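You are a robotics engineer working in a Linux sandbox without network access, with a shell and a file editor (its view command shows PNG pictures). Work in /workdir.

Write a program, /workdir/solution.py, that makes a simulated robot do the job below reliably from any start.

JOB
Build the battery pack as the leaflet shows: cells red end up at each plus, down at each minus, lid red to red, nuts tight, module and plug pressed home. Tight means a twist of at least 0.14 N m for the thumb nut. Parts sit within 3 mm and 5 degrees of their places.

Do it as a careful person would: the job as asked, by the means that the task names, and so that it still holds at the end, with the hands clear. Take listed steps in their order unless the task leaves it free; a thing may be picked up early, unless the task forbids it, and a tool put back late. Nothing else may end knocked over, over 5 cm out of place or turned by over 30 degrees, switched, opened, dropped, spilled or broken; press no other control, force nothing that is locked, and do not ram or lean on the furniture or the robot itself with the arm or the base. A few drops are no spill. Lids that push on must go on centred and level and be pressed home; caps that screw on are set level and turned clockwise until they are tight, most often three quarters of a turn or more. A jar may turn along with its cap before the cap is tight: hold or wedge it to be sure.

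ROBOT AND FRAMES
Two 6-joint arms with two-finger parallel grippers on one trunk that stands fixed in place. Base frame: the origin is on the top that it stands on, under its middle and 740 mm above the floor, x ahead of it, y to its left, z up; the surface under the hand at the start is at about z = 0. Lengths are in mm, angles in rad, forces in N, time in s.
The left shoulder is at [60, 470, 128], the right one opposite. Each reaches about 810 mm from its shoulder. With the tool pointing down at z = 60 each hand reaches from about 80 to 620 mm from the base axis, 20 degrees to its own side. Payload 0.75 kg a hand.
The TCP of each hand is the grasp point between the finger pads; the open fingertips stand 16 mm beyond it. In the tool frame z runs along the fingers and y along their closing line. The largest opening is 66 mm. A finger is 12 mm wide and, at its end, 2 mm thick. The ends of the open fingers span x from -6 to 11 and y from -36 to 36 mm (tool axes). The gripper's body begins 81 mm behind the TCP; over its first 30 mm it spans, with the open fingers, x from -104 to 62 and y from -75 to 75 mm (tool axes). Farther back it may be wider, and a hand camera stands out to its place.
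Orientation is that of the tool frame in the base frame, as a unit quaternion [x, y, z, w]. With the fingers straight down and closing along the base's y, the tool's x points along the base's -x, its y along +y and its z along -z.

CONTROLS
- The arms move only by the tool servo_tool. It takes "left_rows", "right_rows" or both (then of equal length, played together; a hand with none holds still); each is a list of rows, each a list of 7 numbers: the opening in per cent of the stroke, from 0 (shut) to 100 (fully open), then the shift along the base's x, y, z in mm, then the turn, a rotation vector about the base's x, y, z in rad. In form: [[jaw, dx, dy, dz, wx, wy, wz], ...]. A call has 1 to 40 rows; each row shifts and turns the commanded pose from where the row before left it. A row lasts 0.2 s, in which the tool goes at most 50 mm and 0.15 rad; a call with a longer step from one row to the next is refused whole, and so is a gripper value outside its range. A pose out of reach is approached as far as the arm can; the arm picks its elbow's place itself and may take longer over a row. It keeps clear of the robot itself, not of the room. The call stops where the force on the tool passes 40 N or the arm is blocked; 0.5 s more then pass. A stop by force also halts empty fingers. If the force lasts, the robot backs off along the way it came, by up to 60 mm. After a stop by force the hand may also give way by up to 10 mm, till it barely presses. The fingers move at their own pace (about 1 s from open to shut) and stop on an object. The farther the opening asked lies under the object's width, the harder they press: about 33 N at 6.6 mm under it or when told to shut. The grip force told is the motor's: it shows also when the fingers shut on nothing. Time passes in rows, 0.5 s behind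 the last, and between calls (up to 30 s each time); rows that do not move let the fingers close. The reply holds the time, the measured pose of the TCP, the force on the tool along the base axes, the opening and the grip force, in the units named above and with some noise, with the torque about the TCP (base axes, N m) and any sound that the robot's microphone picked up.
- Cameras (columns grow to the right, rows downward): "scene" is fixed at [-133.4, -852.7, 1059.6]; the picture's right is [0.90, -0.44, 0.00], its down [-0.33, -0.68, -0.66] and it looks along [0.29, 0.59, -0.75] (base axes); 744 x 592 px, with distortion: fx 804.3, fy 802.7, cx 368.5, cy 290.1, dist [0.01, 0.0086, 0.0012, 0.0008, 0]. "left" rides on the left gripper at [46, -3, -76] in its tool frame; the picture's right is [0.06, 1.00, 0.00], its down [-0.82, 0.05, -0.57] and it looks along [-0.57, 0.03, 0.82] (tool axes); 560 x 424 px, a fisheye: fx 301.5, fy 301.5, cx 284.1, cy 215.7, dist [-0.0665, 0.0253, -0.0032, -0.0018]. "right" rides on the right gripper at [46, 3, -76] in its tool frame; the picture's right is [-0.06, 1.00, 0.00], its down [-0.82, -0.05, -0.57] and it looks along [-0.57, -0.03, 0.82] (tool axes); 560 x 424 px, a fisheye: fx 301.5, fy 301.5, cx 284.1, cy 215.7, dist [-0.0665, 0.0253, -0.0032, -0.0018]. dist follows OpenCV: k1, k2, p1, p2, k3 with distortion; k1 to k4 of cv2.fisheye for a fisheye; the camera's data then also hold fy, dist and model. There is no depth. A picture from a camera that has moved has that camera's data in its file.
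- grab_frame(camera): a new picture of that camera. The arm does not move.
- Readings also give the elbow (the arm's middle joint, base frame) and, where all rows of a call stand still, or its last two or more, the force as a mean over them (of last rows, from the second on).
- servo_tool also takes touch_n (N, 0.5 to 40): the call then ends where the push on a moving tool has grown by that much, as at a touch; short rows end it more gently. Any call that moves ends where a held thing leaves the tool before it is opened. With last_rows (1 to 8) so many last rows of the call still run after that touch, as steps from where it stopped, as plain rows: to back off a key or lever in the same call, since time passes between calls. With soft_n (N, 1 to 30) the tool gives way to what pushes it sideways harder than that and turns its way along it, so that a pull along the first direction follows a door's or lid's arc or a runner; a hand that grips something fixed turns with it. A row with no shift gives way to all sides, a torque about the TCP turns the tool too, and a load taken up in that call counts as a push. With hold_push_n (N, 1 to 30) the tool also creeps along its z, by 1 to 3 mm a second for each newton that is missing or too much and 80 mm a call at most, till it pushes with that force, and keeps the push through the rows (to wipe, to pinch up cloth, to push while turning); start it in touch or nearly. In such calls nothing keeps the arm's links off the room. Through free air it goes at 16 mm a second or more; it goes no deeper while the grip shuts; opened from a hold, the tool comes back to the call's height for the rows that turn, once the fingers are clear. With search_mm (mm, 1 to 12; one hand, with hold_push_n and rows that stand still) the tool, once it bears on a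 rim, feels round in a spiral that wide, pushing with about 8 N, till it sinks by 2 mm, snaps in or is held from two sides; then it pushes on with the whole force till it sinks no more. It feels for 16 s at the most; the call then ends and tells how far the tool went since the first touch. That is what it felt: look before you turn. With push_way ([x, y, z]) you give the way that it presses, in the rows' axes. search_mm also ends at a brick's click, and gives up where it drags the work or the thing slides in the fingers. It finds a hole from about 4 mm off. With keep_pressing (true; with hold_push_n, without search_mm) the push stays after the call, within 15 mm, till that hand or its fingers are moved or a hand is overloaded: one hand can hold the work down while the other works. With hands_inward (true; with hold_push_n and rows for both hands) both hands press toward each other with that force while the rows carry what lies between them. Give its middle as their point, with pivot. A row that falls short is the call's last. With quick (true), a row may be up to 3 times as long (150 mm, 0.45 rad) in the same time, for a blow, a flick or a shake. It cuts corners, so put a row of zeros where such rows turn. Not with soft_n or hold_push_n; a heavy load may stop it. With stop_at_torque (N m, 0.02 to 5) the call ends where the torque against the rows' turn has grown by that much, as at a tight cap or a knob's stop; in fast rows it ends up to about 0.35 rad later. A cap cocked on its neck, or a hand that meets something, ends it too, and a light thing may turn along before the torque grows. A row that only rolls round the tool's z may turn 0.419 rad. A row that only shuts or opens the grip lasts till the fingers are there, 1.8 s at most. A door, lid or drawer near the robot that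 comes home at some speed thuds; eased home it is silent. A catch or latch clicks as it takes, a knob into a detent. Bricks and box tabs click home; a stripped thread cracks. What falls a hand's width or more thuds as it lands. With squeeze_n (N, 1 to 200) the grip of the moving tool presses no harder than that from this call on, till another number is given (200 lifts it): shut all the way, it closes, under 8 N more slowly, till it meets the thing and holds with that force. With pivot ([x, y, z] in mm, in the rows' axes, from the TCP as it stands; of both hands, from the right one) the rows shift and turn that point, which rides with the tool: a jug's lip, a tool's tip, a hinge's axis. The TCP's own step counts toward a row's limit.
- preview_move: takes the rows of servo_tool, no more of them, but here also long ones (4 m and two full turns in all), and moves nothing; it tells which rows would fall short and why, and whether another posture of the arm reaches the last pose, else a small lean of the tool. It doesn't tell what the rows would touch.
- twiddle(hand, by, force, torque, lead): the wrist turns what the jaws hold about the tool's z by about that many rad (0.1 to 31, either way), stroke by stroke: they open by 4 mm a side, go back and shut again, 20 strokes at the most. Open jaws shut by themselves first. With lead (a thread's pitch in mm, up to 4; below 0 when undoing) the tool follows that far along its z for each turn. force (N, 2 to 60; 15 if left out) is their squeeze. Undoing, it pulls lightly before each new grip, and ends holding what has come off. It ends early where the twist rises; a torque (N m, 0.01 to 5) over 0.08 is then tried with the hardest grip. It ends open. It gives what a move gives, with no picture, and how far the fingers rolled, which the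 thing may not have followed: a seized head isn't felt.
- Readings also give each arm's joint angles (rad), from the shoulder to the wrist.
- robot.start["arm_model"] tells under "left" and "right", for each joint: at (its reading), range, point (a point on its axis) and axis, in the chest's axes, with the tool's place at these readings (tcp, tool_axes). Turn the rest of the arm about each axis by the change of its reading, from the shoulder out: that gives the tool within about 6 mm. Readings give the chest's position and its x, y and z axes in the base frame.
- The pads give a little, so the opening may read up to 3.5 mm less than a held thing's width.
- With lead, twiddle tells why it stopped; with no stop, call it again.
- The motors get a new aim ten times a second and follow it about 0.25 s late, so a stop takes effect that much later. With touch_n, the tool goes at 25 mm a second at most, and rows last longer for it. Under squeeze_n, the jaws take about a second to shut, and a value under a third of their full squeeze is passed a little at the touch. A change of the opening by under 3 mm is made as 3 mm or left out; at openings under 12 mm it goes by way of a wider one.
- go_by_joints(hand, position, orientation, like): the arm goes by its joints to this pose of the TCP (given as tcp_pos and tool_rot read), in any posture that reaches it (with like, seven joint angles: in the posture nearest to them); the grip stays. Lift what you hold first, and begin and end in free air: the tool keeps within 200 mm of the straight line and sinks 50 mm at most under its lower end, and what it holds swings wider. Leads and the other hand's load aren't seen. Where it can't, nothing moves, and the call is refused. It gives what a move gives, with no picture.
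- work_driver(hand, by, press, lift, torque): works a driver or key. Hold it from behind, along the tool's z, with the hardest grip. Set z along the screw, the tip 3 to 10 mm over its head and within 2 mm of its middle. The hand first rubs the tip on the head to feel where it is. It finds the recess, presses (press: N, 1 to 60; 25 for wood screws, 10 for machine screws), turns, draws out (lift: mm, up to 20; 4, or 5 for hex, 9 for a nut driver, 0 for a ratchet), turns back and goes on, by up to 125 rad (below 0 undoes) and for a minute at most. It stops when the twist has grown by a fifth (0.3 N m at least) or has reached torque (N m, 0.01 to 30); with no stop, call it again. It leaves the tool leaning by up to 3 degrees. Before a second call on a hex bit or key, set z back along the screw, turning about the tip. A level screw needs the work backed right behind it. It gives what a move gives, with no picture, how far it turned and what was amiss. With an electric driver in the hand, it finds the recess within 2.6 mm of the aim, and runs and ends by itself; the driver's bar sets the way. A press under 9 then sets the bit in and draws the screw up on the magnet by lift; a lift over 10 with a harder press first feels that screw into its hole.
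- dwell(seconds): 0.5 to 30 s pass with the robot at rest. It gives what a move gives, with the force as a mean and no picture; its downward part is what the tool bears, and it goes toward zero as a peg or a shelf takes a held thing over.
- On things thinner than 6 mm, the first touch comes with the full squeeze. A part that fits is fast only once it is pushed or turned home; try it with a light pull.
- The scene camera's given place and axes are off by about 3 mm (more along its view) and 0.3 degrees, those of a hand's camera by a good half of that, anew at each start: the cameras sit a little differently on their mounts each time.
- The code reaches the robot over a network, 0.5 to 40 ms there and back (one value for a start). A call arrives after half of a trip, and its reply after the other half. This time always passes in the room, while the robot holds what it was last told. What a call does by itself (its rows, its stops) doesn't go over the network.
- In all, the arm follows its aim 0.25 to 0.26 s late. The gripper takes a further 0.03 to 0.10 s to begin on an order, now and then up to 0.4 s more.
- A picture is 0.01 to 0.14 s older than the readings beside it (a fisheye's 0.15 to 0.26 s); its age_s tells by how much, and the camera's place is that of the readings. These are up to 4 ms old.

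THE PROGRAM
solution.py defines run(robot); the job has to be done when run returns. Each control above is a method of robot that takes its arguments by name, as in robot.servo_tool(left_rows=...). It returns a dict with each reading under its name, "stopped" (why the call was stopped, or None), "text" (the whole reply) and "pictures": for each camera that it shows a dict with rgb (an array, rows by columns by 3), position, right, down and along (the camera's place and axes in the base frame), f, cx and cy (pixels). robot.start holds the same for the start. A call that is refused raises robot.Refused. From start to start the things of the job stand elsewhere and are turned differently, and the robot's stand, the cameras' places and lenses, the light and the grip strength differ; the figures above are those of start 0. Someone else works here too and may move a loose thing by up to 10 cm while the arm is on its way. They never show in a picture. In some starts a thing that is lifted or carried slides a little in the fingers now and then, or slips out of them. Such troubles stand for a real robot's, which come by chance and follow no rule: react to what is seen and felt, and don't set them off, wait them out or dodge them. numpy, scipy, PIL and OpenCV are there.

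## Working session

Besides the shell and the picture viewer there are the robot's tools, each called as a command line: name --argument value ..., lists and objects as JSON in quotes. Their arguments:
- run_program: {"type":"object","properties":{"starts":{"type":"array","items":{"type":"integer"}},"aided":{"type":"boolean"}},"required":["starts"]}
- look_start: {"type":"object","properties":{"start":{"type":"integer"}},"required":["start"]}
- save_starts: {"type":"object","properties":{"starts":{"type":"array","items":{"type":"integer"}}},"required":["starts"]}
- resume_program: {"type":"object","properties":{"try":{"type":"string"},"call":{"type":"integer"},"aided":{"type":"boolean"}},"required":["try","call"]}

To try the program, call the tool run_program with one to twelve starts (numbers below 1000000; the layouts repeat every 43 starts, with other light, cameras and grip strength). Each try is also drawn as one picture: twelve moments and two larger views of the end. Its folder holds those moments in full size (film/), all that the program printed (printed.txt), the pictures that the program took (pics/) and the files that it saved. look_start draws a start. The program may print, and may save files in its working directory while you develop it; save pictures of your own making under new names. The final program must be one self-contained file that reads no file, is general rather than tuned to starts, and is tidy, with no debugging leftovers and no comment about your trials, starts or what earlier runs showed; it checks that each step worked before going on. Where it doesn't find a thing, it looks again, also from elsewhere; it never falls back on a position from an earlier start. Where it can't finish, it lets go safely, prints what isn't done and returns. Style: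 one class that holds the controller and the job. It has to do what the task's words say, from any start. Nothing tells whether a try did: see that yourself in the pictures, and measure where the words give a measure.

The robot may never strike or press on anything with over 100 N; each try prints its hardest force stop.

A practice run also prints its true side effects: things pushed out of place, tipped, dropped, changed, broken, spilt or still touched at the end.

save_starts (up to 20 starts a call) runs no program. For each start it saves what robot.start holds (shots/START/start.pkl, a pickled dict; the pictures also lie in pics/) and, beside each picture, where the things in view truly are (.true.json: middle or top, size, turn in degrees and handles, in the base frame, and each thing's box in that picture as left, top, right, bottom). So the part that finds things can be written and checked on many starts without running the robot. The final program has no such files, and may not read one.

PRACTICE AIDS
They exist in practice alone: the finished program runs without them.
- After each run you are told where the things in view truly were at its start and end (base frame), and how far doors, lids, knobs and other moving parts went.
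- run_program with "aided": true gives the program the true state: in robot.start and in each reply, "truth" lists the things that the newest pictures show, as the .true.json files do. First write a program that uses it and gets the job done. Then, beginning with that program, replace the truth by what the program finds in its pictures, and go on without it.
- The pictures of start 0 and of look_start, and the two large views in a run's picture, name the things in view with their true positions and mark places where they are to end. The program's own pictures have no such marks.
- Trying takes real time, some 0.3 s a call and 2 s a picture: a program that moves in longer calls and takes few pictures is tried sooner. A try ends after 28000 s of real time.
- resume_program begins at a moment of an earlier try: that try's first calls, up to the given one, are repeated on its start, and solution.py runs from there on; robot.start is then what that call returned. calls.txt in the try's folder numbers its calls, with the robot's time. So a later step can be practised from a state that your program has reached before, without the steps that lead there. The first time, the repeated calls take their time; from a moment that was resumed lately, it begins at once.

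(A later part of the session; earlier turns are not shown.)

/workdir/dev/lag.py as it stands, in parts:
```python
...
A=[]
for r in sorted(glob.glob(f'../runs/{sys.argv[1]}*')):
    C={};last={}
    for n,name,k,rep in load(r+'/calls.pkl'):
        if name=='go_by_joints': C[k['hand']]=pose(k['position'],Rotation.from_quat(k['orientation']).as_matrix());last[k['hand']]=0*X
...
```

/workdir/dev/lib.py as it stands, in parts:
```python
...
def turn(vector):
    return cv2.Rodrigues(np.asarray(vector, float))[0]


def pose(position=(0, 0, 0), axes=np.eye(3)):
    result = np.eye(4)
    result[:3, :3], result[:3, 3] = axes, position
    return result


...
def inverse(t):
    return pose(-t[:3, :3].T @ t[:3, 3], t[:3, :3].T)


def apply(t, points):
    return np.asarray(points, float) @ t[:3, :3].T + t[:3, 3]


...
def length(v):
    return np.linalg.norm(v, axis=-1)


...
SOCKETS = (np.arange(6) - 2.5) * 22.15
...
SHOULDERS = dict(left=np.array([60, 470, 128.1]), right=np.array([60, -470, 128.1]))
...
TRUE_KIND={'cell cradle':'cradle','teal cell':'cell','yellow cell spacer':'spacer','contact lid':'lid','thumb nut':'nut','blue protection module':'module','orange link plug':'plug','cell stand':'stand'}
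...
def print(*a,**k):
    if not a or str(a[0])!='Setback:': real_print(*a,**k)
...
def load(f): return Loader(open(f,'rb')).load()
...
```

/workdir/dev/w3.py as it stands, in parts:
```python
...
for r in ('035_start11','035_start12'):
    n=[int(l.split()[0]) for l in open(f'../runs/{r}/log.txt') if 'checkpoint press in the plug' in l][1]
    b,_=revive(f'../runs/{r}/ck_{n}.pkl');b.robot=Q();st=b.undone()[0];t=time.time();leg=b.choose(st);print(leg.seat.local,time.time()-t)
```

```bash
cd /workdir/dev; cat > chk.py <<'E'
# chk.py run : end state from the aided truth
from lib import *
import glob,sys
for r in sorted(glob.glob(f'../runs/{sys.argv[1]}*'),key=lambda d:int(d.split('start')[1])):
    L=load(r+'/calls.pkl');TT=[c[3]['truth'] for c in L if c[3].get('truth')];got={};worst={}
    cr0=[t for T in TT for t in T if 'cradle' in t['name']][0]
    for T in TT:
        cr=[t for t in T if 'cradle' in t['name']]
        if not cr: continue
        cr=cr[0];W=inverse(pose((*cr['centre'][:2],0),turn(np.radians(cr['yaw'])*Z)))
        for t in T:
            k=TRUE_KIND.get(t['name']);p=apply(W,t['centre']);dy=(t['yaw']-cr['yaw']+180)%360-180
            if k=='cell' and abs(p[1])<5 and p[2]<46 and abs(p[0])<60: i=abs(SOCKETS-p[0]).argmin();got['c%d'%i]=(length(p-(SOCKETS[i],0,42.3)),abs(t['tilt']-180*(i%2)))
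            elif k=='nut' and p[2]>80: got['n%d'%(p[0]>0)]=(length(p-(np.sign(p[0])*79.1,0,93)),t['tilt'])
            elif k in('spacer','lid','module','plug'):
                g=dict(spacer=(0,0,69),lid=(0,0,84),module=(-22,0,95.3),plug=(36,0,102))[k];got[k]=(length(p-g),max(t['tilt'],abs(dy) if k in('lid','module') else min(abs(dy),180-abs(dy))))
    bad={k:v for k,v in got.items() if v[0]>2.5 or v[1]>3}
    tw=[float(l.split()[2]) for l in open(r+'/log.txt') if l.split()[1:2]==['pull']]
    print(r[8:],len(got),'worst %.1f mm %d deg'%tuple(np.max(list(got.values()),0)),bad,'cradle moved %.0f mm %d deg'%(length(np.subtract(cr['centre'],cr0['centre'])),(cr['yaw']-cr0['yaw']+180)%360-180),[t for t in tw if t>.09],'Fmax %.0f'%max(length(np.array(c[3].get(h+'_force',[0]))) for c in L for h in SHOULDERS))
E
python chk.py 040; awk '$1>=425 && $1<=472' ../runs/040_start80/log.txt | cut -c1-130 | grep -v "seen pl\|count_" | head -90; grep -c bias ../runs/040*/log.txt | tr '\n' ' ' | sed 's/..\/runs\/040_//g'; grep -h bias ../runs/040*/log.txt | sort -k3 -n | tail -3
```

```text
040_start43 12 worst 1.3 mm 1 deg {} cradle moved 11 mm -2 deg [0.22, 0.2, 0.16, 0.2] Fmax 16
040_start51 12 worst 1.7 mm 1 deg {} cradle moved 5 mm -4 deg [0.1, 0.14, 0.12, 0.2, 0.24, 0.15, 0.13, 0.11, 0.2, 0.18] Fmax 16
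040_start55 12 worst 1.0 mm 1 deg {} cradle moved 1 mm 2 deg [0.19, 0.16, 0.17, 0.14, 0.15, 0.17] Fmax 17
040_start58 12 worst 1.8 mm 1 deg {} cradle moved 3 mm -1 deg [0.2, 0.15, 0.11, 0.11, 0.17, 0.2, 0.17] Fmax 18
040_start61 12 worst 1.2 mm 1 deg {} cradle moved 2 mm 2 deg [0.21, 0.2, 0.12, 0.15, 0.11, 0.2, 0.15] Fmax 29
040_start62 12 worst 1.4 mm 1 deg {} cradle moved 14 mm -5 deg [0.24, 0.16, 0.17, 0.16] Fmax 16
040_start67 12 worst 1.4 mm 2 deg {} cradle moved 4 mm -3 deg [0.17, 0.28, 0.2, 0.2] Fmax 23
040_start71 12 worst 1.7 mm 2 deg {} cradle moved 4 mm -3 deg [0.12, 0.16, 0.1, 0.14, 0.13, 0.16, 0.17, 0.14, 0.17] Fmax 17
040_start80 12 worst 1.3 mm 1 deg {} cradle moved 14 mm 1 deg [0.18, 0.2, 0.2, 0.21] Fmax 28
040_start81 12 worst 1.3 mm 2 deg {} cradle moved 4 mm 0 deg [0.15, 0.18, 0.22, 0.18, 0.16] Fmax 15
040_start82 12 worst 1.6 mm 1 deg {} cradle moved 3 mm -1 deg [0.12, 0.22, 0.19, 0.19, 0.21] Fmax 19
040_start84 12 worst 1.1 mm 1 deg {} cradle moved 2 mm -2 deg [0.15, 0.11, 0.1, 0.14, 0.14, 0.14, 0.15, 0.1, 0.18] Fmax 28
425   nudge [0.8 2.1 3.4] F [ 0.  2. -0.] w 19.4
426   nudge [-0.6 -0.2 -5. ] F [2. 7. 1.] w 19.3
427   nudge [-3.9 -2.2 -3.9] F [-2. -2. -6.] w 19.3
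428   nudge [3.5 0.6 6.7] F [-2. -5. -0.] w 19.3
429   nudge [ 3.  -1.1 -0.3] F [2. 5. 0.] w 19.3
430   nudge [-1.2  0.  -0.7] F [ 1. -0. -1.] w 19.3
431   nudge [-1.2  0.1 -0.6] F [ 0.  1. -0.] w 19.3
432   nudge [-0.5 -0.3 -0.7] F [ 0.  0. -0.] w 19.3
433   nudge [0.1 1.4 4.3] F [-2. -6. -1.] w 19.3
435    fit r 0.1mm 0.06deg cr0:0.17 st1:0.99 li9:0.16 nu11:0.96 0.2s
435   seen nu11 0.96 0.87 2824
435   seen cr0 0.17 0.81 4869 NOT [-2. -3. -1.]
435   spot r cr0 False 0.25
435    fit r 0.0mm 0.00deg st1:0.99 nu11:0.66 0.0s
435 SETBACK the cradle is not where it was
436 ! go_by_joints [] None
438 ! go_by_joints [] None
438 == checkpoint set on thumb nut 2
440   spot s cr0 True 1.00 [241.  -6.   0.] [ 2. -1. -0.]
440    fit s 0.4mm 0.01deg cr0:0.72 st1:0.78 sp8:0.79 li9:0.38 nu10:0.90 nu11:0.29 mo12:0.71 pl13:0.96 0.2s
443    fit l 0.2mm 0.14deg st1:1.00 mo12:0.05 pl13:0.90 0.0s
443   spot l cr0 True 0.96 [242.  -5.   0.] [ 1. -1. -0.]
443    fit l 0.6mm 0.12deg cr0:0.97 st1:1.00 sp8:0.92 li9:0.66 nu10:0.73 mo12:0.05 pl13:0.90 0.3s
443 == checkpoint set on thumb nut 2
443   choose nu11 right -0.97 0.14 direct
446    fit r 0.9mm 0.26deg cr0:0.75 st1:0.99 sp8:0.96 li9:0.61 nu11:1.00 0.1s
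446   seen nu11 1.00 0.87 2827
446   seen cr0 0.75 0.93 2777
448    fit r 0.3mm 0.10deg cr0:0.73 st1:1.00 sp8:0.96 li9:0.56 nu11:1.00 0.2s
448   seen nu11 1.00 0.86 2828
448   seen cr0 0.73 0.96 4242
450   nudge [ 0.4 -0.9  0.6] F [-1. -4. -1.] w 19.3
451   nudge [-0.3  0.   0.8] F [ 0. -3. -0.] w 19.3
452   nudge [0.  1.2 3.2] F [-0. -2.  1.] w 19.3
453   nudge [-0.1  1.1  1.2] F [1. 2. 2.] w 19.3
454   nudge [ 0.7 -0.5 -1.9] F [1. 4. 1.] w 19.3
455   nudge [-0.4 -0.7 -2.1] F [ 0. -0. -1.] w 19.3
456   nudge [-0.1  0.   3.2] F [-2. -5. -1.] w 19.3
458    fit r 0.2mm 0.03deg cr0:0.72 st1:0.97 sp8:0.95 li9:0.52 nu11:0.98 0.3s
458   seen nu11 0.98 0.87 2823
458   seen cr0 0.72 0.92 4976
458   thread False  [1.  0.1]
460    fit r 0.4mm 0.06deg cr0:0.73 st1:1.00 sp8:0.93 li9:0.57 nu11:0.96 0.2s
460   seen nu11 0.96 0.86 2816
460   seen cr0 0.73 0.94 4411
462   nudge [0.1 2.  3.2] F [1. 3. 0.] w 19.3
463   nudge [-0.5 -0.1  0.8] F [1. 2. 0.] w 19.3
464   nudge [ 0.1 -0.7 -0.5] F [ 2.  3. -2.] w 19.3
466    fit r 0.2mm 0.06deg cr0:0.72 st1:0.98 sp8:0.97 li9:0.54 nu11:0.93 0.2s
466   seen nu11 0.93 0.87 2825
466   seen cr0 0.72 0.96 4928
466   thread True lower True [0.5 0.8]
467   nudge [-3.  -0.8  1. ] F [-2. -5. -1.] w 19.3
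470    fit r 0.3mm 0.04deg cr0:0.12 st1:1.00 li9:0.15 nu11:0.75 0.2s
470   seen cr0 0.12 0.86 3421 NOT [-2. -2. -1.]
470   spot r cr0 False 0.64
470    fit r 0.1mm 0.01deg st1:1.00 0.0s
470 SETBACK the cradle is not where it was
471 ! go_by_joints [] None
472 ! go_by_joints [] None
472 == checkpoint tighten thumb nut 2
start43/log.txt:6 start51/log.txt:0 start55/log.txt:0 start58/log.txt:0 start61/log.txt:0 start62/log.txt:5 start67/log.txt:0 start71/log.txt:0 start80/log.txt:0 start81/log.txt:0 start82/log.txt:0 start84/log.txt:0 592    bias 13 [ 0.03  0.   -0.03 -0.01  0.03  0.03] [ 3.66 10.42  5.47  2.08  1.53  3.4 ]
70    bias 13 [-0.   -0.02  0.    0.   -0.    0.  ] [ 5.09 12.47  9.86  0.6   3.38  3.48]
535    bias 16 [ 0.02 -0.01 -0.02 -0.    0.02  0.02] [3.32 8.22 5.72 0.6  2.81 1.63]
```

```bash
cd /workdir/dev; ls; wc -l src/*; cat build.sh; ls /workdir/runs | tail -20
```

```text
a3.py
a6.py
a7.py
a8.py
a9.py
b1.py
b2.py
b3.py
b4.py
b5.py
b6.py
ba.py
ba6.pkl
base.py
build.sh
c1.py
c2.py
cal21.pkl
cal28.pkl
cal35.pkl
cal4.pkl
chk.py
cl.py
d1.pkl
d1.py
d2.py
d3.py
d4.py
draw.py
e1.py
e2.py
e3.py
e4.py
ed.py
edg.py
f1.py
fake.py
fitshape.py
hooks.py
k1.py
k2.py
k3.py
kin.py
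lag.py
lib.py
m1.png
m2.png
m3.png
mont.py
n1.py
n2.py
n3.py
n4.py
nutp.py
nuts.py
pal.pkl
pal.py
pal2.npy
pal2.py
plot.py
pv.py
pz.py
rect.py
refit.py
rel.py
sc1.py
sc2.py
sc3.py
shapes.py
show.py
slip.py
sm.py
src
strokes.py
tilt.py
tr.py
v0.py
v1.py
w1.py
w2.py
w3.py
x1.py
x2.py
x3.py
x4.py
x5.py
x6.py
x7.py
x8.py
x9.py
xs.py
y1.py
y2.py
y3.py
y4.py
y5.py
  108 src/10_geometry.py
  119 src/20_parts.py
  263 src/30_vision.py
  180 src/35_detect.py
   89 src/40_arm.py
   53 src/45_grasps.py
  257 src/50_state.py
  111 src/55_motion.py
  151 src/60_plan.py
  174 src/65_find.py
  359 src/70_skills.py
 1864 total
#!/bin/bash
# build.sh experiment.py [resume-file]
cd /workdir/dev
cat src/*.py > lib.py
if [ "$1" = final ]; then cp lib.py ../solution.py; exit; fi
cat hooks.py >> lib.py
( cat lib.py; echo "RESUME='$2'"; cat $1 ) > ../solution.py
python -m py_compile ../solution.py
036_start11
037_start1
037_start15
037_start16
037_start3
038_start15
038_start3
039_start37
040_start43
040_start51
040_start55
040_start58
040_start61
040_start62
040_start67
040_start71
040_start80
040_start81
040_start82
040_start84
```

```bash
cd /workdir/dev; cat src/10_geometry* src/20_parts*
```

```text
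"""Builds the battery pack with two soft arms and their hand cameras.

The parts are found by colour and then followed by their edges. One Kalman filter holds the places of all parts and
the errors of both arms, so every picture also calibrates the arm that took it. Lengths are in mm, angles in rad.
"""
from contextlib import suppress
from functools import reduce
from types import SimpleNamespace

import cv2
import numpy as np
from scipy.linalg import block_diag
from scipy.spatial.transform import Rotation

X, Y, Z = np.eye(3)


class Record(SimpleNamespace):
    """Named fields; two records are the same only if they are one."""
    __eq__, __ne__, __hash__ = object.__eq__, object.__ne__, object.__hash__


# ---------------------------------------------------------------- poses and lenses

def turn(vector):
    return cv2.Rodrigues(np.asarray(vector, float))[0]


def pose(position=(0, 0, 0), axes=np.eye(3)):
    result = np.eye(4)
    result[:3, :3], result[:3, 3] = axes, position
    return result


def spin(axis, angle):
    return pose(axes=turn(axis * angle))


def inverse(t):
    return pose(-t[:3, :3].T @ t[:3, 3], t[:3, :3].T)


def apply(t, points):
    return np.asarray(points, float) @ t[:3, :3].T + t[:3, 3]


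def raised(t, height):
    result = t.copy()
    result[..., 2, 3] += height
    return result


def twist(v):
    return pose(v[:3], turn(v[3:]))


def untwist(t):
    return np.r_[t[:3, 3], Rotation.from_matrix(t[:3, :3]).as_rotvec()]


def adjoint(t):
    """Carries a small shift and turn from a frame into that frame's parent."""
    axes = t[:3, :3]
    return np.block([[axes, np.cross(t[:3, 3], axes.T).T], [np.zeros((3, 3)), axes]])


def length(v):
    return np.linalg.norm(v, axis=-1)


def unit(v):
    return v / np.maximum(length(v), 1e-12)[..., None]


def lens_of(picture):
    """Every lens is taken as a fisheye; for an ordinary one, the series of the tangent gives the coefficients."""
    k = picture.get("dist", [0] * 5)
    if len(k) != 4:
        k = (1 / 3 + k[0], 2 / 15 + k[0] + k[1], 17 / 315, 62 / 2835)
    return Record(f=np.array([picture["f"], picture.get("fy", picture["f"])]),
                  centre=np.array([picture["cx"], picture["cy"]]), k=np.asarray(k, float))


def camera_pose(picture):
    axes = np.column_stack([picture[name] for name in ("right", "down", "along")])
    return pose(picture["position"], Rotation.from_matrix(axes).as_matrix())


def fisheye_gain(lens, angle):
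    s = np.minimum(angle * angle, 1.96)
    return 1 + s * (lens.k[0] + s * (lens.k[1] + s * (lens.k[2] + s * lens.k[3])))


def project(lens, points):
    """Pixels of points given in the camera's frame."""
    radius = np.maximum(np.hypot(points[..., 0], points[..., 1]), 1e-9)
    angle = np.arctan2(radius, points[..., 2])
    return points[..., :2] * (angle * fisheye_gain(lens, angle) / radius)[..., None] * lens.f + lens.centre


def rays(lens, pixels):
    """Unit rays through pixels, in the camera's frame."""
    flat = (np.asarray(pixels, float) - lens.centre) / lens.f
    angle = radius = np.maximum(length(flat), 1e-9)
    for _ in range(5):
        angle = radius / fisheye_gain(lens, angle)
    return np.concatenate([flat * (np.sin(angle) / radius)[..., None], np.cos(angle)[..., None]], -1)


# ---------------------------------------------------------------- the parts

TABLE, STEEL, BLACK, RED, WHITE, YELLOW, GREEN, TEAL, BRASS, ORANGE, BLUE, GREY, DARK, PIT, ANY = range(15)
SOCKETS = (np.arange(6) - 2.5) * 22.15
STUDS = (-79.1, 79.1)
STAND_HOLES = [(x, y) for x in (-38, 0, 38) for y in (-20, 20)]
PLATE_TOP, BLOCK_TOP, STAND_TOP, POST_TOP, STUD_TOP = 5.1, 23.1, 20, 62.7, 91
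CELL_HALF, SPACER_HEIGHT, LID_HEIGHT, HEADER_TOP = 32.5, 12, 10.3, 19
MODULE_X, PLUG_X, CELL_IN_CRADLE, CELL_IN_STAND = -22, 36, 43, 37.7


def box(colour, x, y, z):
    return [0, colour, *[(a + b) / 2 for a, b in (x, y, z)], *[abs(b - a) / 2 for a, b in (x, y, z)]]


def disc(colour, x, y, radius, z):
    return [1, colour, x, y, (z[0] + z[1]) / 2, radius, radius, abs(z[1] - z[0]) / 2]


def span(width, middle=0.0):
    return middle - width / 2, middle + width / 2


def paint(z, layer=1):
    return z + 0.02 * (layer - 1), z + 0.02 * layer


def make_shape(solids, step=1.25):
    """A part made of boxes and upright cylinders, with points along all its edges."""
    def along(half):
        count = max(1, int(2 * half / step))
        return (2 * np.arange(count) + 1) / count - 1

    solids, rows = np.array(solids, float), []
    for i, (is_round, colour, *_, hx, hy, hz) in enumerate(solids):
        levels, heights = (1,) if hz < 0.1 else (1, -1), along(hz) if hz > 1 else ()
        if is_round:
            rows += [(i, 0, np.cos(a), np.sin(a), z, -np.sin(a), np.cos(a), 0)
                     for z in levels for a in np.pi * along(np.pi * hx)]
            rows += [(i, side, 0, 0, z, 0, 0, 1) for side in (1, -1) for z in heights]
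        elif colour != ANY:
            for side in (1, -1):
                rows += [(i, 0, t, side, z, 1, 0, 0) for z in levels for t in along(hx)]
                rows += [(i, 0, side, t, z, 0, 1, 0) for z in levels for t in along(hy)]
                rows += [(i, 0, side, y, t, 0, 0, 1) for y in (1, -1) for t in heights]
    rows, centre, half = np.reshape(rows, (-1, 8)), solids[:, 2:5], solids[:, 5:8]
    low, high = (centre - half).min(0), (centre + half).max(0)
    return Record(round=solids[:, 0] > 0, colour=solids[:, 1].astype(int), centre=centre, half=half, step=step,
                  own=rows[:, 0].astype(int), side=rows[:, 1], at=rows[:, 2:5], tangent=rows[:, 5:8],
                  low=low, high=high, middle=(low + high) / 2, radius=length(high - low) / 2)


def cradle_solids():
    solids = [box(STEEL, span(196), span(72), (0, PLATE_TOP)),
              box(BLACK, span(137.3), span(30.4), (PLATE_TOP, BLOCK_TOP)),
              box(RED, span(9.5, -93.35), span(60.8), paint(PLATE_TOP))]
    for i, x in enumerate(SOCKETS):
        solids += [disc(PIT, x, 0, 10.4, paint(BLOCK_TOP)),
                   box(DARK if i % 2 else RED, span(16.3, x), span(16.2, -25.2), paint(PLATE_TOP)),
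                   box(WHITE, span(11, x), span(2.7, -25.2), paint(PLATE_TOP, 2))]
        if i % 2 == 0:
            solids += [box(WHITE, span(2.7, x), span(11, -25.2), paint(PLATE_TOP, 2))]
    for x in STUDS:
        solids += [disc(STEEL, x, 0, 5.1, (PLATE_TOP, POST_TOP)), disc(STEEL, x, 0, 2.4, (POST_TOP, STUD_TOP))]
    return solids


def lid_solids():
    solids = [box(WHITE, span(174), span(30), (0, LID_HEIGHT)), box(GREEN, span(134.1), span(27.6), paint(LID_HEIGHT))]
    solids += [box(RED, (-87.02, -68.1), (7.4 * side, 15.02 * side), (0, LID_HEIGHT + 0.02)) for side in (1, -1)]
    solids += [box(RED, (-87.04, -86.6), span(30.06), (0, LID_HEIGHT - 0.02))]
    solids += [disc(DARK, x, 0, 3.6, paint(LID_HEIGHT)) for x in STUDS]
    for x, y, long, wide in ((MODULE_X, 8.5, 36.4, 9.4), (MODULE_X, -8.5, 24.5, 9.2), (PLUG_X, 0, 18.2, 11.7)):
        solids += [box(BLACK, span(long, x), span(wide, y), (LID_HEIGHT + 0.02, HEADER_TOP)),
                   box(PIT, span(long - 3, x), span(wide - 3, y), paint(HEADER_TOP))]
    return solids


SHAPES = {kind: make_shape(solids) for kind, solids in dict(
    cradle=cradle_solids(),
    stand=[box(GREY, span(116), span(80), (0, STAND_TOP))]
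    + [disc(DARK, x, y, 9.9, paint(STAND_TOP)) for x, y in STAND_HOLES],
    cell=[disc(TEAL, 0, 0, 9, span(2 * CELL_HALF)), disc(RED, 0, 0, 9.03, (25.2, 30.8)),
          disc(RED, 0, 0, 8, paint(CELL_HALF)), disc(STEEL, 0, 0, 3.4, paint(CELL_HALF, 2)),
          disc(STEEL, 0, 0, 6.9, (-CELL_HALF - 0.25, -CELL_HALF))],
    spacer=[box(YELLOW, span(174), span(30), (0, SPACER_HEIGHT))]
    + [disc(ANY, x, 0, 10.2, paint(SPACER_HEIGHT)) for x in SOCKETS]
    + [disc(ANY, x, 0, 3.6, paint(SPACER_HEIGHT)) for x in STUDS],
    lid=lid_solids(),
    nut=[disc(BRASS, 0, 0, 6.7, (0, 6.9)), disc(BRASS, 0, 0, 10.16, (6.9, 15.4)), disc(BRASS, 0, 0, 9.4, (15.4, 16)),
         disc(ANY, 0, 0, 2.6, paint(16))],
    module=[box(BLUE, span(46), span(26), (8.1, 9.3)), box(STEEL, span(29.4, -5), span(12.5), (9.3, 18.2)),
            box(BLACK, span(7.2, 16.2), span(5.1), (9.3, 10.5)), box(BLACK, span(32.4), span(4.5, 8.5), (0, 8.1)),
            box(BLACK, span(20.5), span(4.5, -8.5), (0, 8.1))],
    plug=[box(ORANGE, span(18.6), span(11.4), (8.1, 22.5)), box(ORANGE, span(14), span(7.1), (0, 8.1)),
          box(ANY, span(12), span(3), (22.5, 32))]).items()}


def gaps(shape, points):
    """Signed distance from points, given in the part's frame, to the part."""
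    nearest = np.full(points.shape[:-1], np.inf)
    for is_round, centre, half in zip(shape.round, shape.centre, shape.half):
        if half[2] > 0.2:
            out = abs(points - centre) - half
            if is_round:
                out[..., 0], out[..., 1] = length(points[..., :2] - centre[:2]) - half[0], -np.inf
            nearest = np.minimum(nearest, length(np.maximum(out, 0)) + np.minimum(out.max(-1), 0))
    return nearest



def gaps_to(scene, points):
    return np.min([gaps(shape, apply(inverse(where), points)) for shape, where in scene], axis=0)


def corners_of(shape):
    """The corners of a part's box, and the points half way between them."""
    return np.stack(np.meshgrid(*np.linspace(shape.low, shape.high, 3).T), -1).reshape(-1, 3)
```

```bash
cd /workdir/dev; cat src/30_vision* src/35_detect*
```

```text
# ---------------------------------------------------------------- comparing parts with pictures

TABLE_RGB = np.array([78, 116, 165.0])
# Per colour, once the table is balanced to TABLE_RGB: log brightness, redness, blueness; their spreads; and the
# correlation of redness with blueness.
PALETTE = np.array([
    [5.76, -0.090, 0.124, 0.20, 0.014, 0.014, -0.10],
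    [5.92, -0.036, 0.046, 0.30, 0.015, 0.015, -0.17],
    [5.18, -0.033, 0.044, 0.26, 0.014, 0.014, 0.03],
    [5.62, 0.254, 0.021, 0.18, 0.066, 0.016, -0.43],
    [6.20, -0.025, 0.032, 0.24, 0.025, 0.015, -0.18],
    [5.86, 0.043, -0.202, 0.30, 0.018, 0.045, -0.62],
    [5.05, -0.214, -0.083, 0.25, 0.054, 0.033, 0.85],
    [5.47, -0.213, 0.041, 0.29, 0.070, 0.016, -0.15],
    [5.60, 0.030, -0.159, 0.20, 0.032, 0.040, -0.77],
    [5.66, 0.190, -0.092, 0.23, 0.048, 0.049, -0.85],
    [5.44, -0.115, 0.266, 0.21, 0.026, 0.047, -0.80],
    [5.94, -0.041, 0.043, 0.24, 0.014, 0.017, -0.23],
    [5.27, -0.034, 0.040, 0.27, 0.013, 0.014, 0.00],
    [4.23, -0.029, 0.041, 0.39, 0.016, 0.020, 0.10],
    [0, 0, 0, 1e3, 1e3, 1e3, 0]], np.float32)
# A finger in the tool's frame, y counted outward from the opening: its corners, and the edges that the camera sees.
FINGER_CORNERS = np.array([[9, 0, 16.4], [-1.5, 0, 16], [8.3, 3.4, 16], [-26.4, 6.9, -53], [-25, 9, -62], [0, 26, -75],
                           [19.5, 25, -38], [22.5, 23.5, -61], [27.5, 23.5, -58], [28.5, 23.7, -46], [28.3, 5, -47]])
FINGER_EDGES = np.array([[[8.53, 3.82, 15], [17.44, 21.1, -28]], [[9, 0.06, 16.51], [0.7, -0.15, 16.09]],
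                         [[-1.88, 0.05, 15], [-23.52, 6.07, -45]]])


def hit_solids(shape, eye, way):
    """Distance to the first solid on each ray, that solid's colour and the face that is met."""
    way = np.where(abs(way) < 1e-7, 1e-7, way)
    distance, solid, face = np.full(len(way), np.inf), np.zeros(len(way), int), np.zeros(len(way), int)
    a, b = (shape.low - eye) / way, (shape.high - eye) / way
    inside = np.flatnonzero(np.minimum(a, b).max(1).clip(0) <= np.maximum(a, b).min(1))
    if len(inside):
        way, offset, is_round = way[inside], shape.centre - eye, shape.round
        near, far = 0, np.inf
        for k in range(3):
            middle, half = offset[:, k] / way[:, k, None], shape.half[:, k] / abs(way[:, k, None])
            near, far = np.maximum(near, middle - half), np.minimum(far, middle + half)
        flat = (way[:, :2] ** 2).sum(1)[:, None]
        middle = way[:, :2] @ offset[is_round, :2].T / flat
        square = middle ** 2 - ((offset[is_round, :2] ** 2).sum(1) - shape.half[is_round, 0] ** 2) / flat
        half = np.where(square > 0, np.sqrt(abs(square)), -1)
        near[:, is_round] = np.maximum(near[:, is_round], middle - half)
        near[:, is_round] += np.where(near[:, is_round] > middle + half, np.inf, 0)
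        near[near > far] = np.inf
        solid[inside], distance[inside] = near.argmin(1), near.min(1)
        met = solid[inside]
        gap = abs(way * np.minimum(distance[inside], 1e5)[:, None] - offset[met]) - shape.half[met]
        face[inside] = np.where(is_round[met], 2 * (gap[:, 2] > -1e-4), gap.argmax(1))
    return distance, shape.colour[solid], face


def cast(scene, camera, way):
    """Distance, colour, face and number of the part that each ray (camera's frame) meets first; the table is -1."""
    way = way @ camera[:3, :3].T
    distance, colour = np.full(len(way), np.inf), np.where(way[:, 2] < -0.1, TABLE, ANY)
    face, number = np.zeros(len(way), int), np.full(len(way), -1)
    for i, (shape, where) in enumerate(scene):
        offset = apply(where, shape.middle) - camera[:3, 3]
        near = np.flatnonzero((way @ offset).clip(0) ** 2 >= offset @ offset - shape.radius ** 2)
        if len(near):
            met = hit_solids(shape, apply(inverse(where), camera[:3, 3]), way[near] @ where[:3, :3])
            first = met[0] < distance[near]
            near = near[first]
            distance[near], colour[near], face[near], number[near] = *(a[first] for a in met), i
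    return distance, colour, face, number


def on_finger(points, side, opening):
    return (points + [0, opening / 2, 0]) * [1, side, 1]


def finger_mask(lens, size, mount, opening):
    mask = np.zeros(size, np.uint8)
    for side in (1, -1):
        corners = apply(inverse(mount), on_finger(FINGER_CORNERS, side, opening))
        for piece in (corners[:8], corners[[4, 5, 7, 8, 9, 10]]):
            lines = np.concatenate([piece[:, None] * t + piece * (1 - t) for t in (0, 0.25, 0.5)]).reshape(-1, 3)
            cv2.fillConvexPoly(mask, cv2.convexHull(project(lens, lines).round().astype(np.int32)), 1)
    return cv2.dilate(mask, cv2.getStructuringElement(cv2.MORPH_ELLIPSE, (7, 7))) > 0


def make_view(picture, mount=None, opening=0.0):
    """A picture with its colours balanced on the table, and the part of it that the fingers leave free."""
    rgb, lens = picture["rgb"].astype(np.float32), lens_of(picture)
    y, x = np.indices(rgb.shape[:2])
    free = np.ones(x.shape, bool)
    if mount is not None:
        free = ~finger_mask(lens, x.shape, mount, opening) & (length(np.stack([x, y], -1) - lens.centre) < 292)
    free[:3] = free[-3:] = free[:, :3] = free[:, -3:] = False
    few = rgb[::4, ::4][free[::4, ::4]]
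    red, green, blue = few.T
    table = few[(blue > 1.35 * red) & (green > 1.12 * red) & (blue > 1.15 * green) & (blue > 60)]
    gain = TABLE_RGB / np.median(table, axis=0) if len(table) > 100 else np.ones(3)
    return Record(rgb=cv2.GaussianBlur(rgb * gain.astype(np.float32), (0, 0), 0.6), lens=lens, free=free,
                  camera=camera_pose(picture), hand=None, maps=None)


def usable(view, pixel):
    height, width = view.free.shape
    x, y = pixel[..., 0].round().astype(int), pixel[..., 1].round().astype(int)
    return view.free[y.clip(0, height - 1), x.clip(0, width - 1)]


def sample(image, pixel):
    pixel = pixel.astype(np.float32)
    return cv2.remap(image, pixel[..., 0], pixel[..., 1], cv2.INTER_LINEAR, borderMode=cv2.BORDER_REPLICATE)


def features(rgb):
    total = rgb.sum(-1) + 24
    return np.stack([np.log(total), (rgb[..., 0] - rgb[..., 1]) / total, (rgb[..., 2] - rgb[..., 1]) / total], -1)


def likeness(feature, colour, shade=1.0):
    """How like the given colours these pixels are, from 0 to 1; shade widens what is allowed in brightness."""
    known = PALETTE[colour]
    bright, red, blue = np.moveaxis((feature - known[..., :3]) / known[..., 3:6], -1, 0)
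    link = known[..., 6]
    return 1 / (1 + (((bright / shade) ** 2 + red ** 2 + (blue - link * red) ** 2 / (1 - link ** 2)) / 12) ** 2)


def loose_likeness(feature, colour):
    """Likeness that allows for the hand's shadow and for glare."""
    glare = 0.7 * (feature[..., 0] > 6.3) * np.isin(colour, (BRASS, GREEN, BLUE))
    return np.maximum(likeness(feature, colour, 1.7), glare)


def normals(lens, seen, tangent):
    along = project(lens, seen + 0.1 * tangent) - project(lens, seen)
    return along[:, ::-1] * [1, -1]


def visible_edges(view, scene, number):
    """Points on one part's visible edges: their places in the part, their normals and the colours on both sides."""
    shape, where = scene[number]
    to_camera = inverse(view.camera) @ where
    eye = inverse(to_camera)[:3, 3]
    skip = max(1, int(3 * length(eye) / view.lens.f[0] / shape.step))
    own, side, at, tangent = (a[::skip].copy() for a in (shape.own, shape.side, shape.at, shape.tangent))
    flank = side != 0
    out = eye[:2] - shape.centre[own[flank], :2]
    angle = np.arctan2(out[:, 1], out[:, 0]) + side[flank] * np.arccos(
        np.minimum(shape.half[own[flank], 0] / np.maximum(length(out), 1e-6), 1))
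    at[flank, 0], at[flank, 1] = np.cos(angle), np.sin(angle)
    point = shape.centre[own] + shape.half[own] * at
    seen = apply(to_camera, point)
    pixel, depth = project(view.lens, seen), length(seen)
    normal = normals(view.lens, seen, tangent @ to_camera[:3, :3].T)
    keep = np.flatnonzero(usable(view, pixel) & (length(normal) * depth > 0.01 * view.lens.f[0]))
    keep = keep[cast(scene, view.camera, unit(seen[keep]))[0] > depth[keep] - 0.3]
    normal = unit(normal[keep])
    beside = pixel[keep] + np.array([-2.4, -0.4, 0.4, 2.4])[:, None, None] * normal
    _, colour, face, _ = (a.reshape(4, -1) for a in cast(scene, view.camera, rays(view.lens, beside.reshape(-1, 2))))
    look = np.where(colour[1] == colour[2], colour * 3 + face, colour)
    clean = (look[0] == look[1]) & (look[2] == look[3]) & (look[1] != look[2])
    edges = Record(point=point[keep[clean]], normal=normal[clean], colours=colour[1:3, clean].T)
    return place_edges(view, edges, where)


def place_edges(view, edges, where):
    """Sets the edges' pixels, and their slope: how far they move along their normals as the part shifts and turns."""
    to_camera = inverse(view.camera) @ where
    seen = apply(to_camera, edges.point)
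    edges.pixel = project(view.lens, seen)
    moved = project(view.lens, seen + 0.01 * to_camera[:3, :3].T[:, None])
    shift = 100 * ((moved - edges.pixel) * edges.normal).sum(2).T
    edges.slope = np.hstack([shift, np.cross(edges.point, shift)])
    return edges


def edge_scores(view, edges, reach):
    """How much each place along each normal, in half pixels, looks like that edge; the steepness and contrast there."""
    offsets = np.arange(-2 * reach - 5, 2 * reach + 6) / 2
    pixel = edges.pixel[:, None] + offsets[:, None] * edges.normal[:, None]
    along = edges.normal[:, None, ::-1] * [1, -1]
    line = sum(sample(view.rgb, pixel + k * along) for k in (-1, 0, 1)) / 3
    light = line ** 2 / 128
    steep, contrast = length(light[:, 6:-4] - light[:, 4:-6]), length(line[:, 10:] - line[:, :-10])
    feature = features(line)
    like = loose_likeness(feature[:, :-10], edges.colours[:, :1])
    like *= loose_likeness(feature[:, 10:], edges.colours[:, 1:])
    peak = steep / (cv2.dilate(steep, np.ones((1, 11))) + 1e-3)
    score = like * contrast ** 2 / (contrast ** 2 + 18 ** 2) * peak ** 2 * usable(view, pixel[:, 5:-5])
    return score.astype(np.float32), steep, contrast


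def nearest_edges(view, edges, reach):
    """The best edge near each point: its offset along the normal, and its weight."""
    score, steep, contrast = edge_scores(view, edges, reach + 2)
    offsets = np.arange(score.shape[1]) / 2 - reach - 2
    score[:, :2] = score[:, -2:] = 0
    score[:, 2:-2] *= (steep[:, 2:-2] >= steep[:, 1:-3]) & (steep[:, 2:-2] > steep[:, 3:-1])
    rows = np.arange(len(score))
    best = (score * np.exp(-0.5 * (offsets / (0.8 * reach)) ** 2)).argmax(1).clip(2, len(offsets) - 3)
    a, b, c = (steep[rows, best + k] for k in (-2, 0, 2))
    fine = (0.5 * (a - c) / np.minimum(a - 2 * b + c, -1e-3)).clip(-0.6, 0.6)
    return offsets[best] + fine, score[rows, best] * np.minimum(contrast[rows, best] / 60, 1)


def search_edges(view, edges, effect, random):
    """The mix of the given unit changes that brings most edges onto their like in the picture (cross-entropy)."""
    reach = int(np.clip(3 * np.percentile(length(effect), 70) + 2, 4, 45))
    score, size = edge_scores(view, edges, reach)[0], effect.shape[1]
    mean, root = np.zeros(size), 1.3 * np.eye(size)
    for blur in (reach / 3, reach / 5, reach / 8, reach / 12, 1.5, 1):
        blurred = np.pad(cv2.GaussianBlur(score, (0, 1), max(blur, 1)), ((0, 0), (1, 1)))
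        tries = mean + random.standard_normal((200 * size, size)) @ root.T
        columns = (2 * (tries @ effect.T + reach) + 1.5).astype(int).clip(0, blurred.shape[1] - 1)
        total = blurred[np.arange(len(score)), columns].sum(1) * np.exp(-0.01 * (tries ** 2).sum(1))
        best = tries[np.argsort(-total)[:10 * size]]
        mean, root = best.mean(0), np.linalg.cholesky(1.5 * np.atleast_2d(np.cov(best.T)) + 1e-4 * np.eye(size))
    return mean


def agreement(view, scene, number):
    """How well the picture's colours fit one part's visible surface, from 0 to 1, and that surface's pixels."""
    shape, where = scene[number]
    outline = project(view.lens, apply(inverse(view.camera) @ where, corners_of(shape))).clip(0, view.free.shape[::-1])
    low, high = outline.min(0), outline.max(0)
    step = max(1.0, np.sqrt(np.prod(high - low) / 1500))
    pixel = np.mgrid[low[0]:high[0]:step, low[1]:high[1]:step].reshape(2, -1).T
    pixel = pixel[usable(view, pixel)]
    _, colour, _, met = cast(scene, view.camera, rays(view.lens, pixel))
    own = (met == number) & (colour != ANY)
    if not own.any():
        return 0.0, 0.0
    like = loose_likeness(features(sample(view.rgb, pixel[own][None])[0]), colour[own])
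    return float(like.mean()), own.sum() * step ** 2


def measure_mount(view, mount, opening):
    """The camera's true place on the tool, from the outlines of the open fingers."""
    counts, spread, change = (30, 12, 30), np.array([1.5, 1.5, 3, 0.003, 0.003, 0.003]), np.zeros(6)
    line = np.concatenate([np.linspace(a, b, n) for (a, b), n in zip(FINGER_EDGES, counts)])
    tangent = np.repeat(unit(FINGER_EDGES[:, 1] - FINGER_EDGES[:, 0]), counts, 0)
    point = np.concatenate([on_finger(line, side, opening) for side in (1, -1)])
    inner = np.concatenate([on_finger(0 * line + [4, 5, 0], side, opening) for side in (1, -1)])
    tangent, rows = np.concatenate([tangent, tangent * [1, -1, 1]]), np.arange(len(point))
    for reach in (20, 14, 8, 5, 3, 3):
        to_camera = inverse(mount @ twist(change))
        seen = apply(to_camera, point)
        pixel, normal = project(view.lens, seen), unit(normals(view.lens, seen, tangent @ to_camera[:3, :3].T))
        normal *= np.sign(((pixel - project(view.lens, apply(to_camera, inner))) * normal).sum(1))[:, None]
        offsets = np.arange(-2 * reach - 4, 2 * reach + 5) / 2
        grey = sample(view.rgb, pixel[:, None] + offsets[:, None] * normal[:, None]).mean(2)
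        steep = (grey[:, 2:] ** 2 - grey[:, :-2] ** 2) / 128
        best = ((grey[:, 6:-2] + 8) / (grey[:, 2:-6] + 8)).argmax(1) + 3
        for _ in range(2):
            best = (best + np.argmax([steep[rows, best + k] for k in (-1, 0, 1)], 0) - 1).clip(2, steep.shape[1] - 3)
        a, b, c = (steep[rows, best + k] for k in (-2, 0, 2))
        found = offsets[best + 1] + (0.5 * (a - c) / np.minimum(a - 2 * b + c, -1e-3)).clip(-0.6, 0.6)
        shift = 100 * ((project(view.lens, seen + 0.01 * np.eye(3)[:, None]) - pixel) * normal).sum(2).T
        slope, step = -np.hstack([shift, np.cross(seen, shift)]), np.zeros(6)
        for scale in (reach / 2, reach / 4, reach / 6):
            weighted = slope.T * (np.clip(b / 25, 0, 1) / (1 + ((found - slope @ step) / scale) ** 2))
            step = np.linalg.solve(weighted @ slope + np.diag(spread ** -2), weighted @ found - change / spread ** 2)
        change += step
    return mount @ twist(change)



# ---------------------------------------------------------------- finding parts by their colours

WORK_LOW, WORK_HIGH = np.array([[-100, -600], [640, 600]])
FAMILIES = [(STEEL, WHITE, GREY), (BLACK, DARK, PIT), (YELLOW, BRASS), [TABLE], [RED], [GREEN], [TEAL], [ORANGE], [BLUE]]
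LEAFLET = make_shape([box(ANY, span(430), (-3, 100), (0, 303))])
LEAFLET_LEAN = spin(X, -0.47)


def on_table(place):
    return pose((*place[:2], 0), turn(place[2] * Z))


def in_work_area(points):
    return ((points[..., :2] > WORK_LOW) & (points[..., :2] < WORK_HIGH)).all(-1)


def grouped(groups, weights):
    """A pattern: groups of points, each of one colour."""
    sizes = [len(points) for _, points in groups]
    return Record(point=np.concatenate([points for _, points in groups]), weight=np.divide(weights, sum(weights)),
                  colour=np.repeat([colour for colour, _ in groups], sizes),
                  mean=np.repeat(np.eye(len(sizes)) / sizes, sizes, 0))


def make_pattern(scene, eye, margin):
    """What an eye sees of a thing that stands at the origin, and of the table just round it."""
    shape, where = scene[0]
    ahead, radius, size = apply(where, shape.middle) - eye, shape.radius + margin + 6, 100
    across = unit(np.cross(ahead, (1, 0.618, 0)))
    grid = np.linspace(-radius, radius, size)
    way = unit(ahead + grid[:, None, None] * across + grid[:, None] * unit(np.cross(ahead, across))).reshape(-1, 3)
    distance, colour, _, number = cast(scene, pose(eye), way)
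    hit, step = number >= 0, grid[1] - grid[0]
    height = np.median(eye[2] + way[hit, 2] * distance[hit]) / 2
    points = eye + way * np.where(hit, distance, (height - eye[2]) / way[:, 2].clip(None, -0.01))[:, None]
    out = step * cv2.distanceTransform((~hit).astype(np.uint8).reshape(size, size), cv2.DIST_L2, 5).ravel()
    groups, weights = [], []
    for own in np.setdiff1d(colour[hit], ANY):
        inside = np.flatnonzero(cv2.erode((colour == own).astype(np.uint8).reshape(size, size), np.ones((2, 2))))
        if len(inside) > (0.2 if own in (BLACK, DARK, PIT) else 0.02) * hit.sum():
            groups.append((own, points[inside[np.linspace(0, len(inside) - 1, 10 + int(len(inside) ** 0.5)).astype(int)]]))
            weights.append(len(inside) ** 0.35)
    ring = np.flatnonzero((out > margin) & (out < margin + max(2, step)))
    return grouped([*groups, (TABLE, points[ring[::1 + len(ring) // 70]])], [*weights, 0.6 * sum(weights)])


def pattern_scores(view, maps, pattern, places):
    """For each place (x, y and turn), how well all the pattern's colours are met, from 0 to 1."""
    flat = (pattern.point[:, 0] + 1j * pattern.point[:, 1]) * np.exp(1j * places[:, 2:])
    points = np.stack([flat.real + places[:, :1], flat.imag + places[:, 1:2], flat.real * 0 + pattern.point[:, 2]], -1)
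    like = maps[(pattern.colour, *pixels_of(view, points))]
    return (np.exp(np.log(like @ pattern.mean + 0.1) @ pattern.weight) - 0.1) * in_work_area(places)


def climb(view, maps, pattern, places, spreads, random):
    """Improves each of these places by random steps of falling size."""
    radius = length(pattern.point[:, :2]).mean()
    for spread in spreads:
        steps = random.standard_normal((len(places), 40 + 300 // len(places), 3))
        steps[:, 0] = 0
        tries = places[:, None] + spread * steps * [1, 1, 0.7 / radius]
        scores = pattern_scores(view, maps, pattern, tries.reshape(-1, 3)).reshape(len(places), -1)
        places = tries[np.arange(len(places)), scores.argmax(1)]
    return places, scores.max(1)


def distinct(places, scores, apart, count):
    """The best places, leaving out those that lie near a better one."""
    kept, places = [], places[np.argsort(-scores)]
    while len(places) and len(kept) < count:
        kept.append(places[0])
        places = places[length(places[:, :2] - places[0, :2]) > apart]
    return np.array(kept)


def seed_places(view, maps, pattern, random):
    """Random places at which a point of a pattern meets a pixel of its colour."""
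    seeds, eye = [np.zeros((1, 3))], view.camera[:3, 3]
    for colour in np.setdiff1d(pattern.colour, TABLE):
        pixels, own = np.argwhere(maps[colour] > 0.5)[:, ::-1], pattern.point[pattern.colour == colour]
        if len(pixels) > 5:
            way = rays(view.lens, random.choice(pixels, 6000)) @ view.camera[:3, :3].T
            point, yaw = random.choice(own, 6000), random.uniform(-np.pi, np.pi, 6000)
            met = eye + way * ((point[:, 2] - eye[2]) / way[:, 2].clip(None, -0.01))[:, None]
            flat = (point[:, 0] + 1j * point[:, 1]) * np.exp(1j * yaw)
            seeds.append(np.c_[met[:, 0] - flat.real, met[:, 1] - flat.imag, yaw][in_work_area(met)][:1000])
    return np.concatenate(seeds)


def colour_maps(view, scene):
    """How like each colour every pixel is; where fingers or known things are, no colour counts for or against."""
    if view.maps is None:
        feature = features(view.rgb)
        view.maps = np.array([likeness(feature, colour) for colour in range(ANY)])
        best = view.maps.max(0)
        for family in map(list, FAMILIES):
            view.maps[family] = np.minimum(3 * view.maps[family], 1) * (view.maps[family].max(0) / best) ** 4
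    height, width = view.free.shape
    pixel = np.moveaxis(np.mgrid[1:height:3, 1:width:3][::-1], 0, -1)
    taken = cast(scene, view.camera, rays(view.lens, pixel.reshape(-1, 2)))[3].reshape(pixel.shape[:2]) >= 0
    taken = cv2.resize(cv2.dilate(taken.astype(np.uint8), np.ones((3, 3))), (width, height)) > 0
    maps = np.where(view.free & ~taken, view.maps, np.float32(0.1))
    maps[TABLE][taken | ~view.free] = 0.6
    return maps


def pixels_of(view, points):
    """Rows and columns at which points of the base frame are seen; points out of sight fall on the border."""
    x, y = np.moveaxis(project(view.lens, apply(inverse(view.camera), points)).round().astype(int), -1, 0)
    return y.clip(0, view.free.shape[0] - 1), x.clip(0, view.free.shape[1] - 1)


def detect(view, maps, scene, random):
    """The best score and place of a thing that is given as it stands at the origin."""
    def improved(place, spreads):
        eye = apply(inverse(on_table(place)), view.camera[:3, 3])
        seen = make_pattern(scene, eye, 0.8 + 1.5 * length(eye) / view.lens.f[0])
        (place,), (score,) = climb(view, maps, seen, place[None], spreads, random)
        return score, place

    pattern, radius = make_pattern(scene, 3000 * Z, 10), scene[0][0].radius
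    places = seed_places(view, maps, pattern, random)
    places = distinct(places, pattern_scores(view, maps, pattern, places), radius / 4, 30)
    places, scores = climb(view, maps, pattern, places, radius / np.array([4, 6, 10, 16]), random)
    if scores.max() < 0.2:
        return 0.0, places[0]
    good = scores > 0.7 * scores.max()
    found = [improved(place + [0, 0, turned], radius / np.array([3, 5, 10]))
             for place in distinct(places[good], scores[good], radius, 3) for turned in np.arange(8) * np.pi / 4]
    for count, spreads in ((5, (4, 3, 2)), (3, (2, 1, 0.5))):
        found = [improved(place, spreads) for _, place in sorted(found, key=lambda pair: -pair[0])[:count]]
    return max(found, key=lambda pair: pair[0])


def detect_leaflet(view, maps, random):
    """The leaflet stands ahead and faces the robot; its white margins and the table round its foot give its place."""
    def line(start, end, lean=LEAFLET_LEAN):
        return apply(lean, np.linspace(start, end, 16))

    pattern = grouped([(WHITE, line((-205, 0, 5), (205, 0, 5))), (TABLE, line((-215, -6, 0), (215, -6, 0), np.eye(4))),
                       (WHITE, np.concatenate([line((x, 0, 5), (x, 0, 250)) for x in (-205, 205)])),
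                       (TABLE, np.concatenate([line((x, 0, 0), (x, 0, 70)) for x in (-217, 217)])),
                       (WHITE, np.concatenate([line((-195, 0, z), (195, 0, z)) for z in (30, 80, 130, 200)])),
                       (TABLE, line((-215, -30, 0), (215, -30, 0), np.eye(4)))], [1, 1, 1, 1, 2, 1])
    maps = np.maximum(maps, 0.5 * maps[[BLACK, DARK, PIT]].max(0))
    places = random.uniform((250, -350, -1.95), (560, 350, -1.2), (40000, 3))
    scores = np.concatenate([pattern_scores(view, maps, pattern, some) for some in np.split(places, 20)])
    places, scores = climb(view, maps, pattern, distinct(places, scores, 15, 30), (20, 14, 10, 7, 5, 3, 2), random)
    scores *= abs(places[:, 2] + np.pi / 2) < 0.45
    return scores.max(), places[scores.argmax()]


def without_arms(view, other):
    """Fills in what the dark arms hide in a fixed camera's picture from another one."""
    dark = [cv2.blur(colour_maps(some, [])[[BLACK, DARK, PIT]].max(0), (9, 9)) for some in (view, other)]
    view.rgb, view.maps = np.where((dark[0] > dark[1] + 0.3)[..., None], other.rgb, view.rgb), None
    return view


def cell_in_stand(hole, red_up):
    return pose((*hole, CELL_IN_STAND)) @ spin(X, 0 if red_up else np.pi)


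def read_stand(view, scene, stand, holes, random):
    """The poses in the stand of the cells that are plainly seen in these holes."""
    maps = np.concatenate([colour_maps(view, []), [0.5 * view.free]])
    options = {hole: [[], [cell_in_stand(hole, True)], [cell_in_stand(hole, False)]] for hole in holes}
    chosen, sure = {hole: options[hole][2] for hole in holes}, {}
    for hole in holes * 2:
        points = np.r_[random.uniform((-6, -6, 26), (6, 6, 33), (150, 3)), random.uniform(-6, (6, 6, 26), (80, 3))]
        points = apply(stand, points + (*hole, CELL_IN_STAND))
        way, scores = unit(apply(inverse(view.camera), points)), []
        for chosen[hole] in options[hole]:
            cells = [(SHAPES["cell"], stand @ local) for some in chosen.values() for local in some]
            scores.append(maps[(cast(scene + cells, view.camera, way)[1], *pixels_of(view, points))].mean())
        _, second, best = np.argsort(scores)
        chosen[hole], sure[hole] = options[hole][best], scores[best] > max(0.6, scores[second] + 0.12)
    return [local for hole in holes if sure[hole] for local in chosen[hole]]
```

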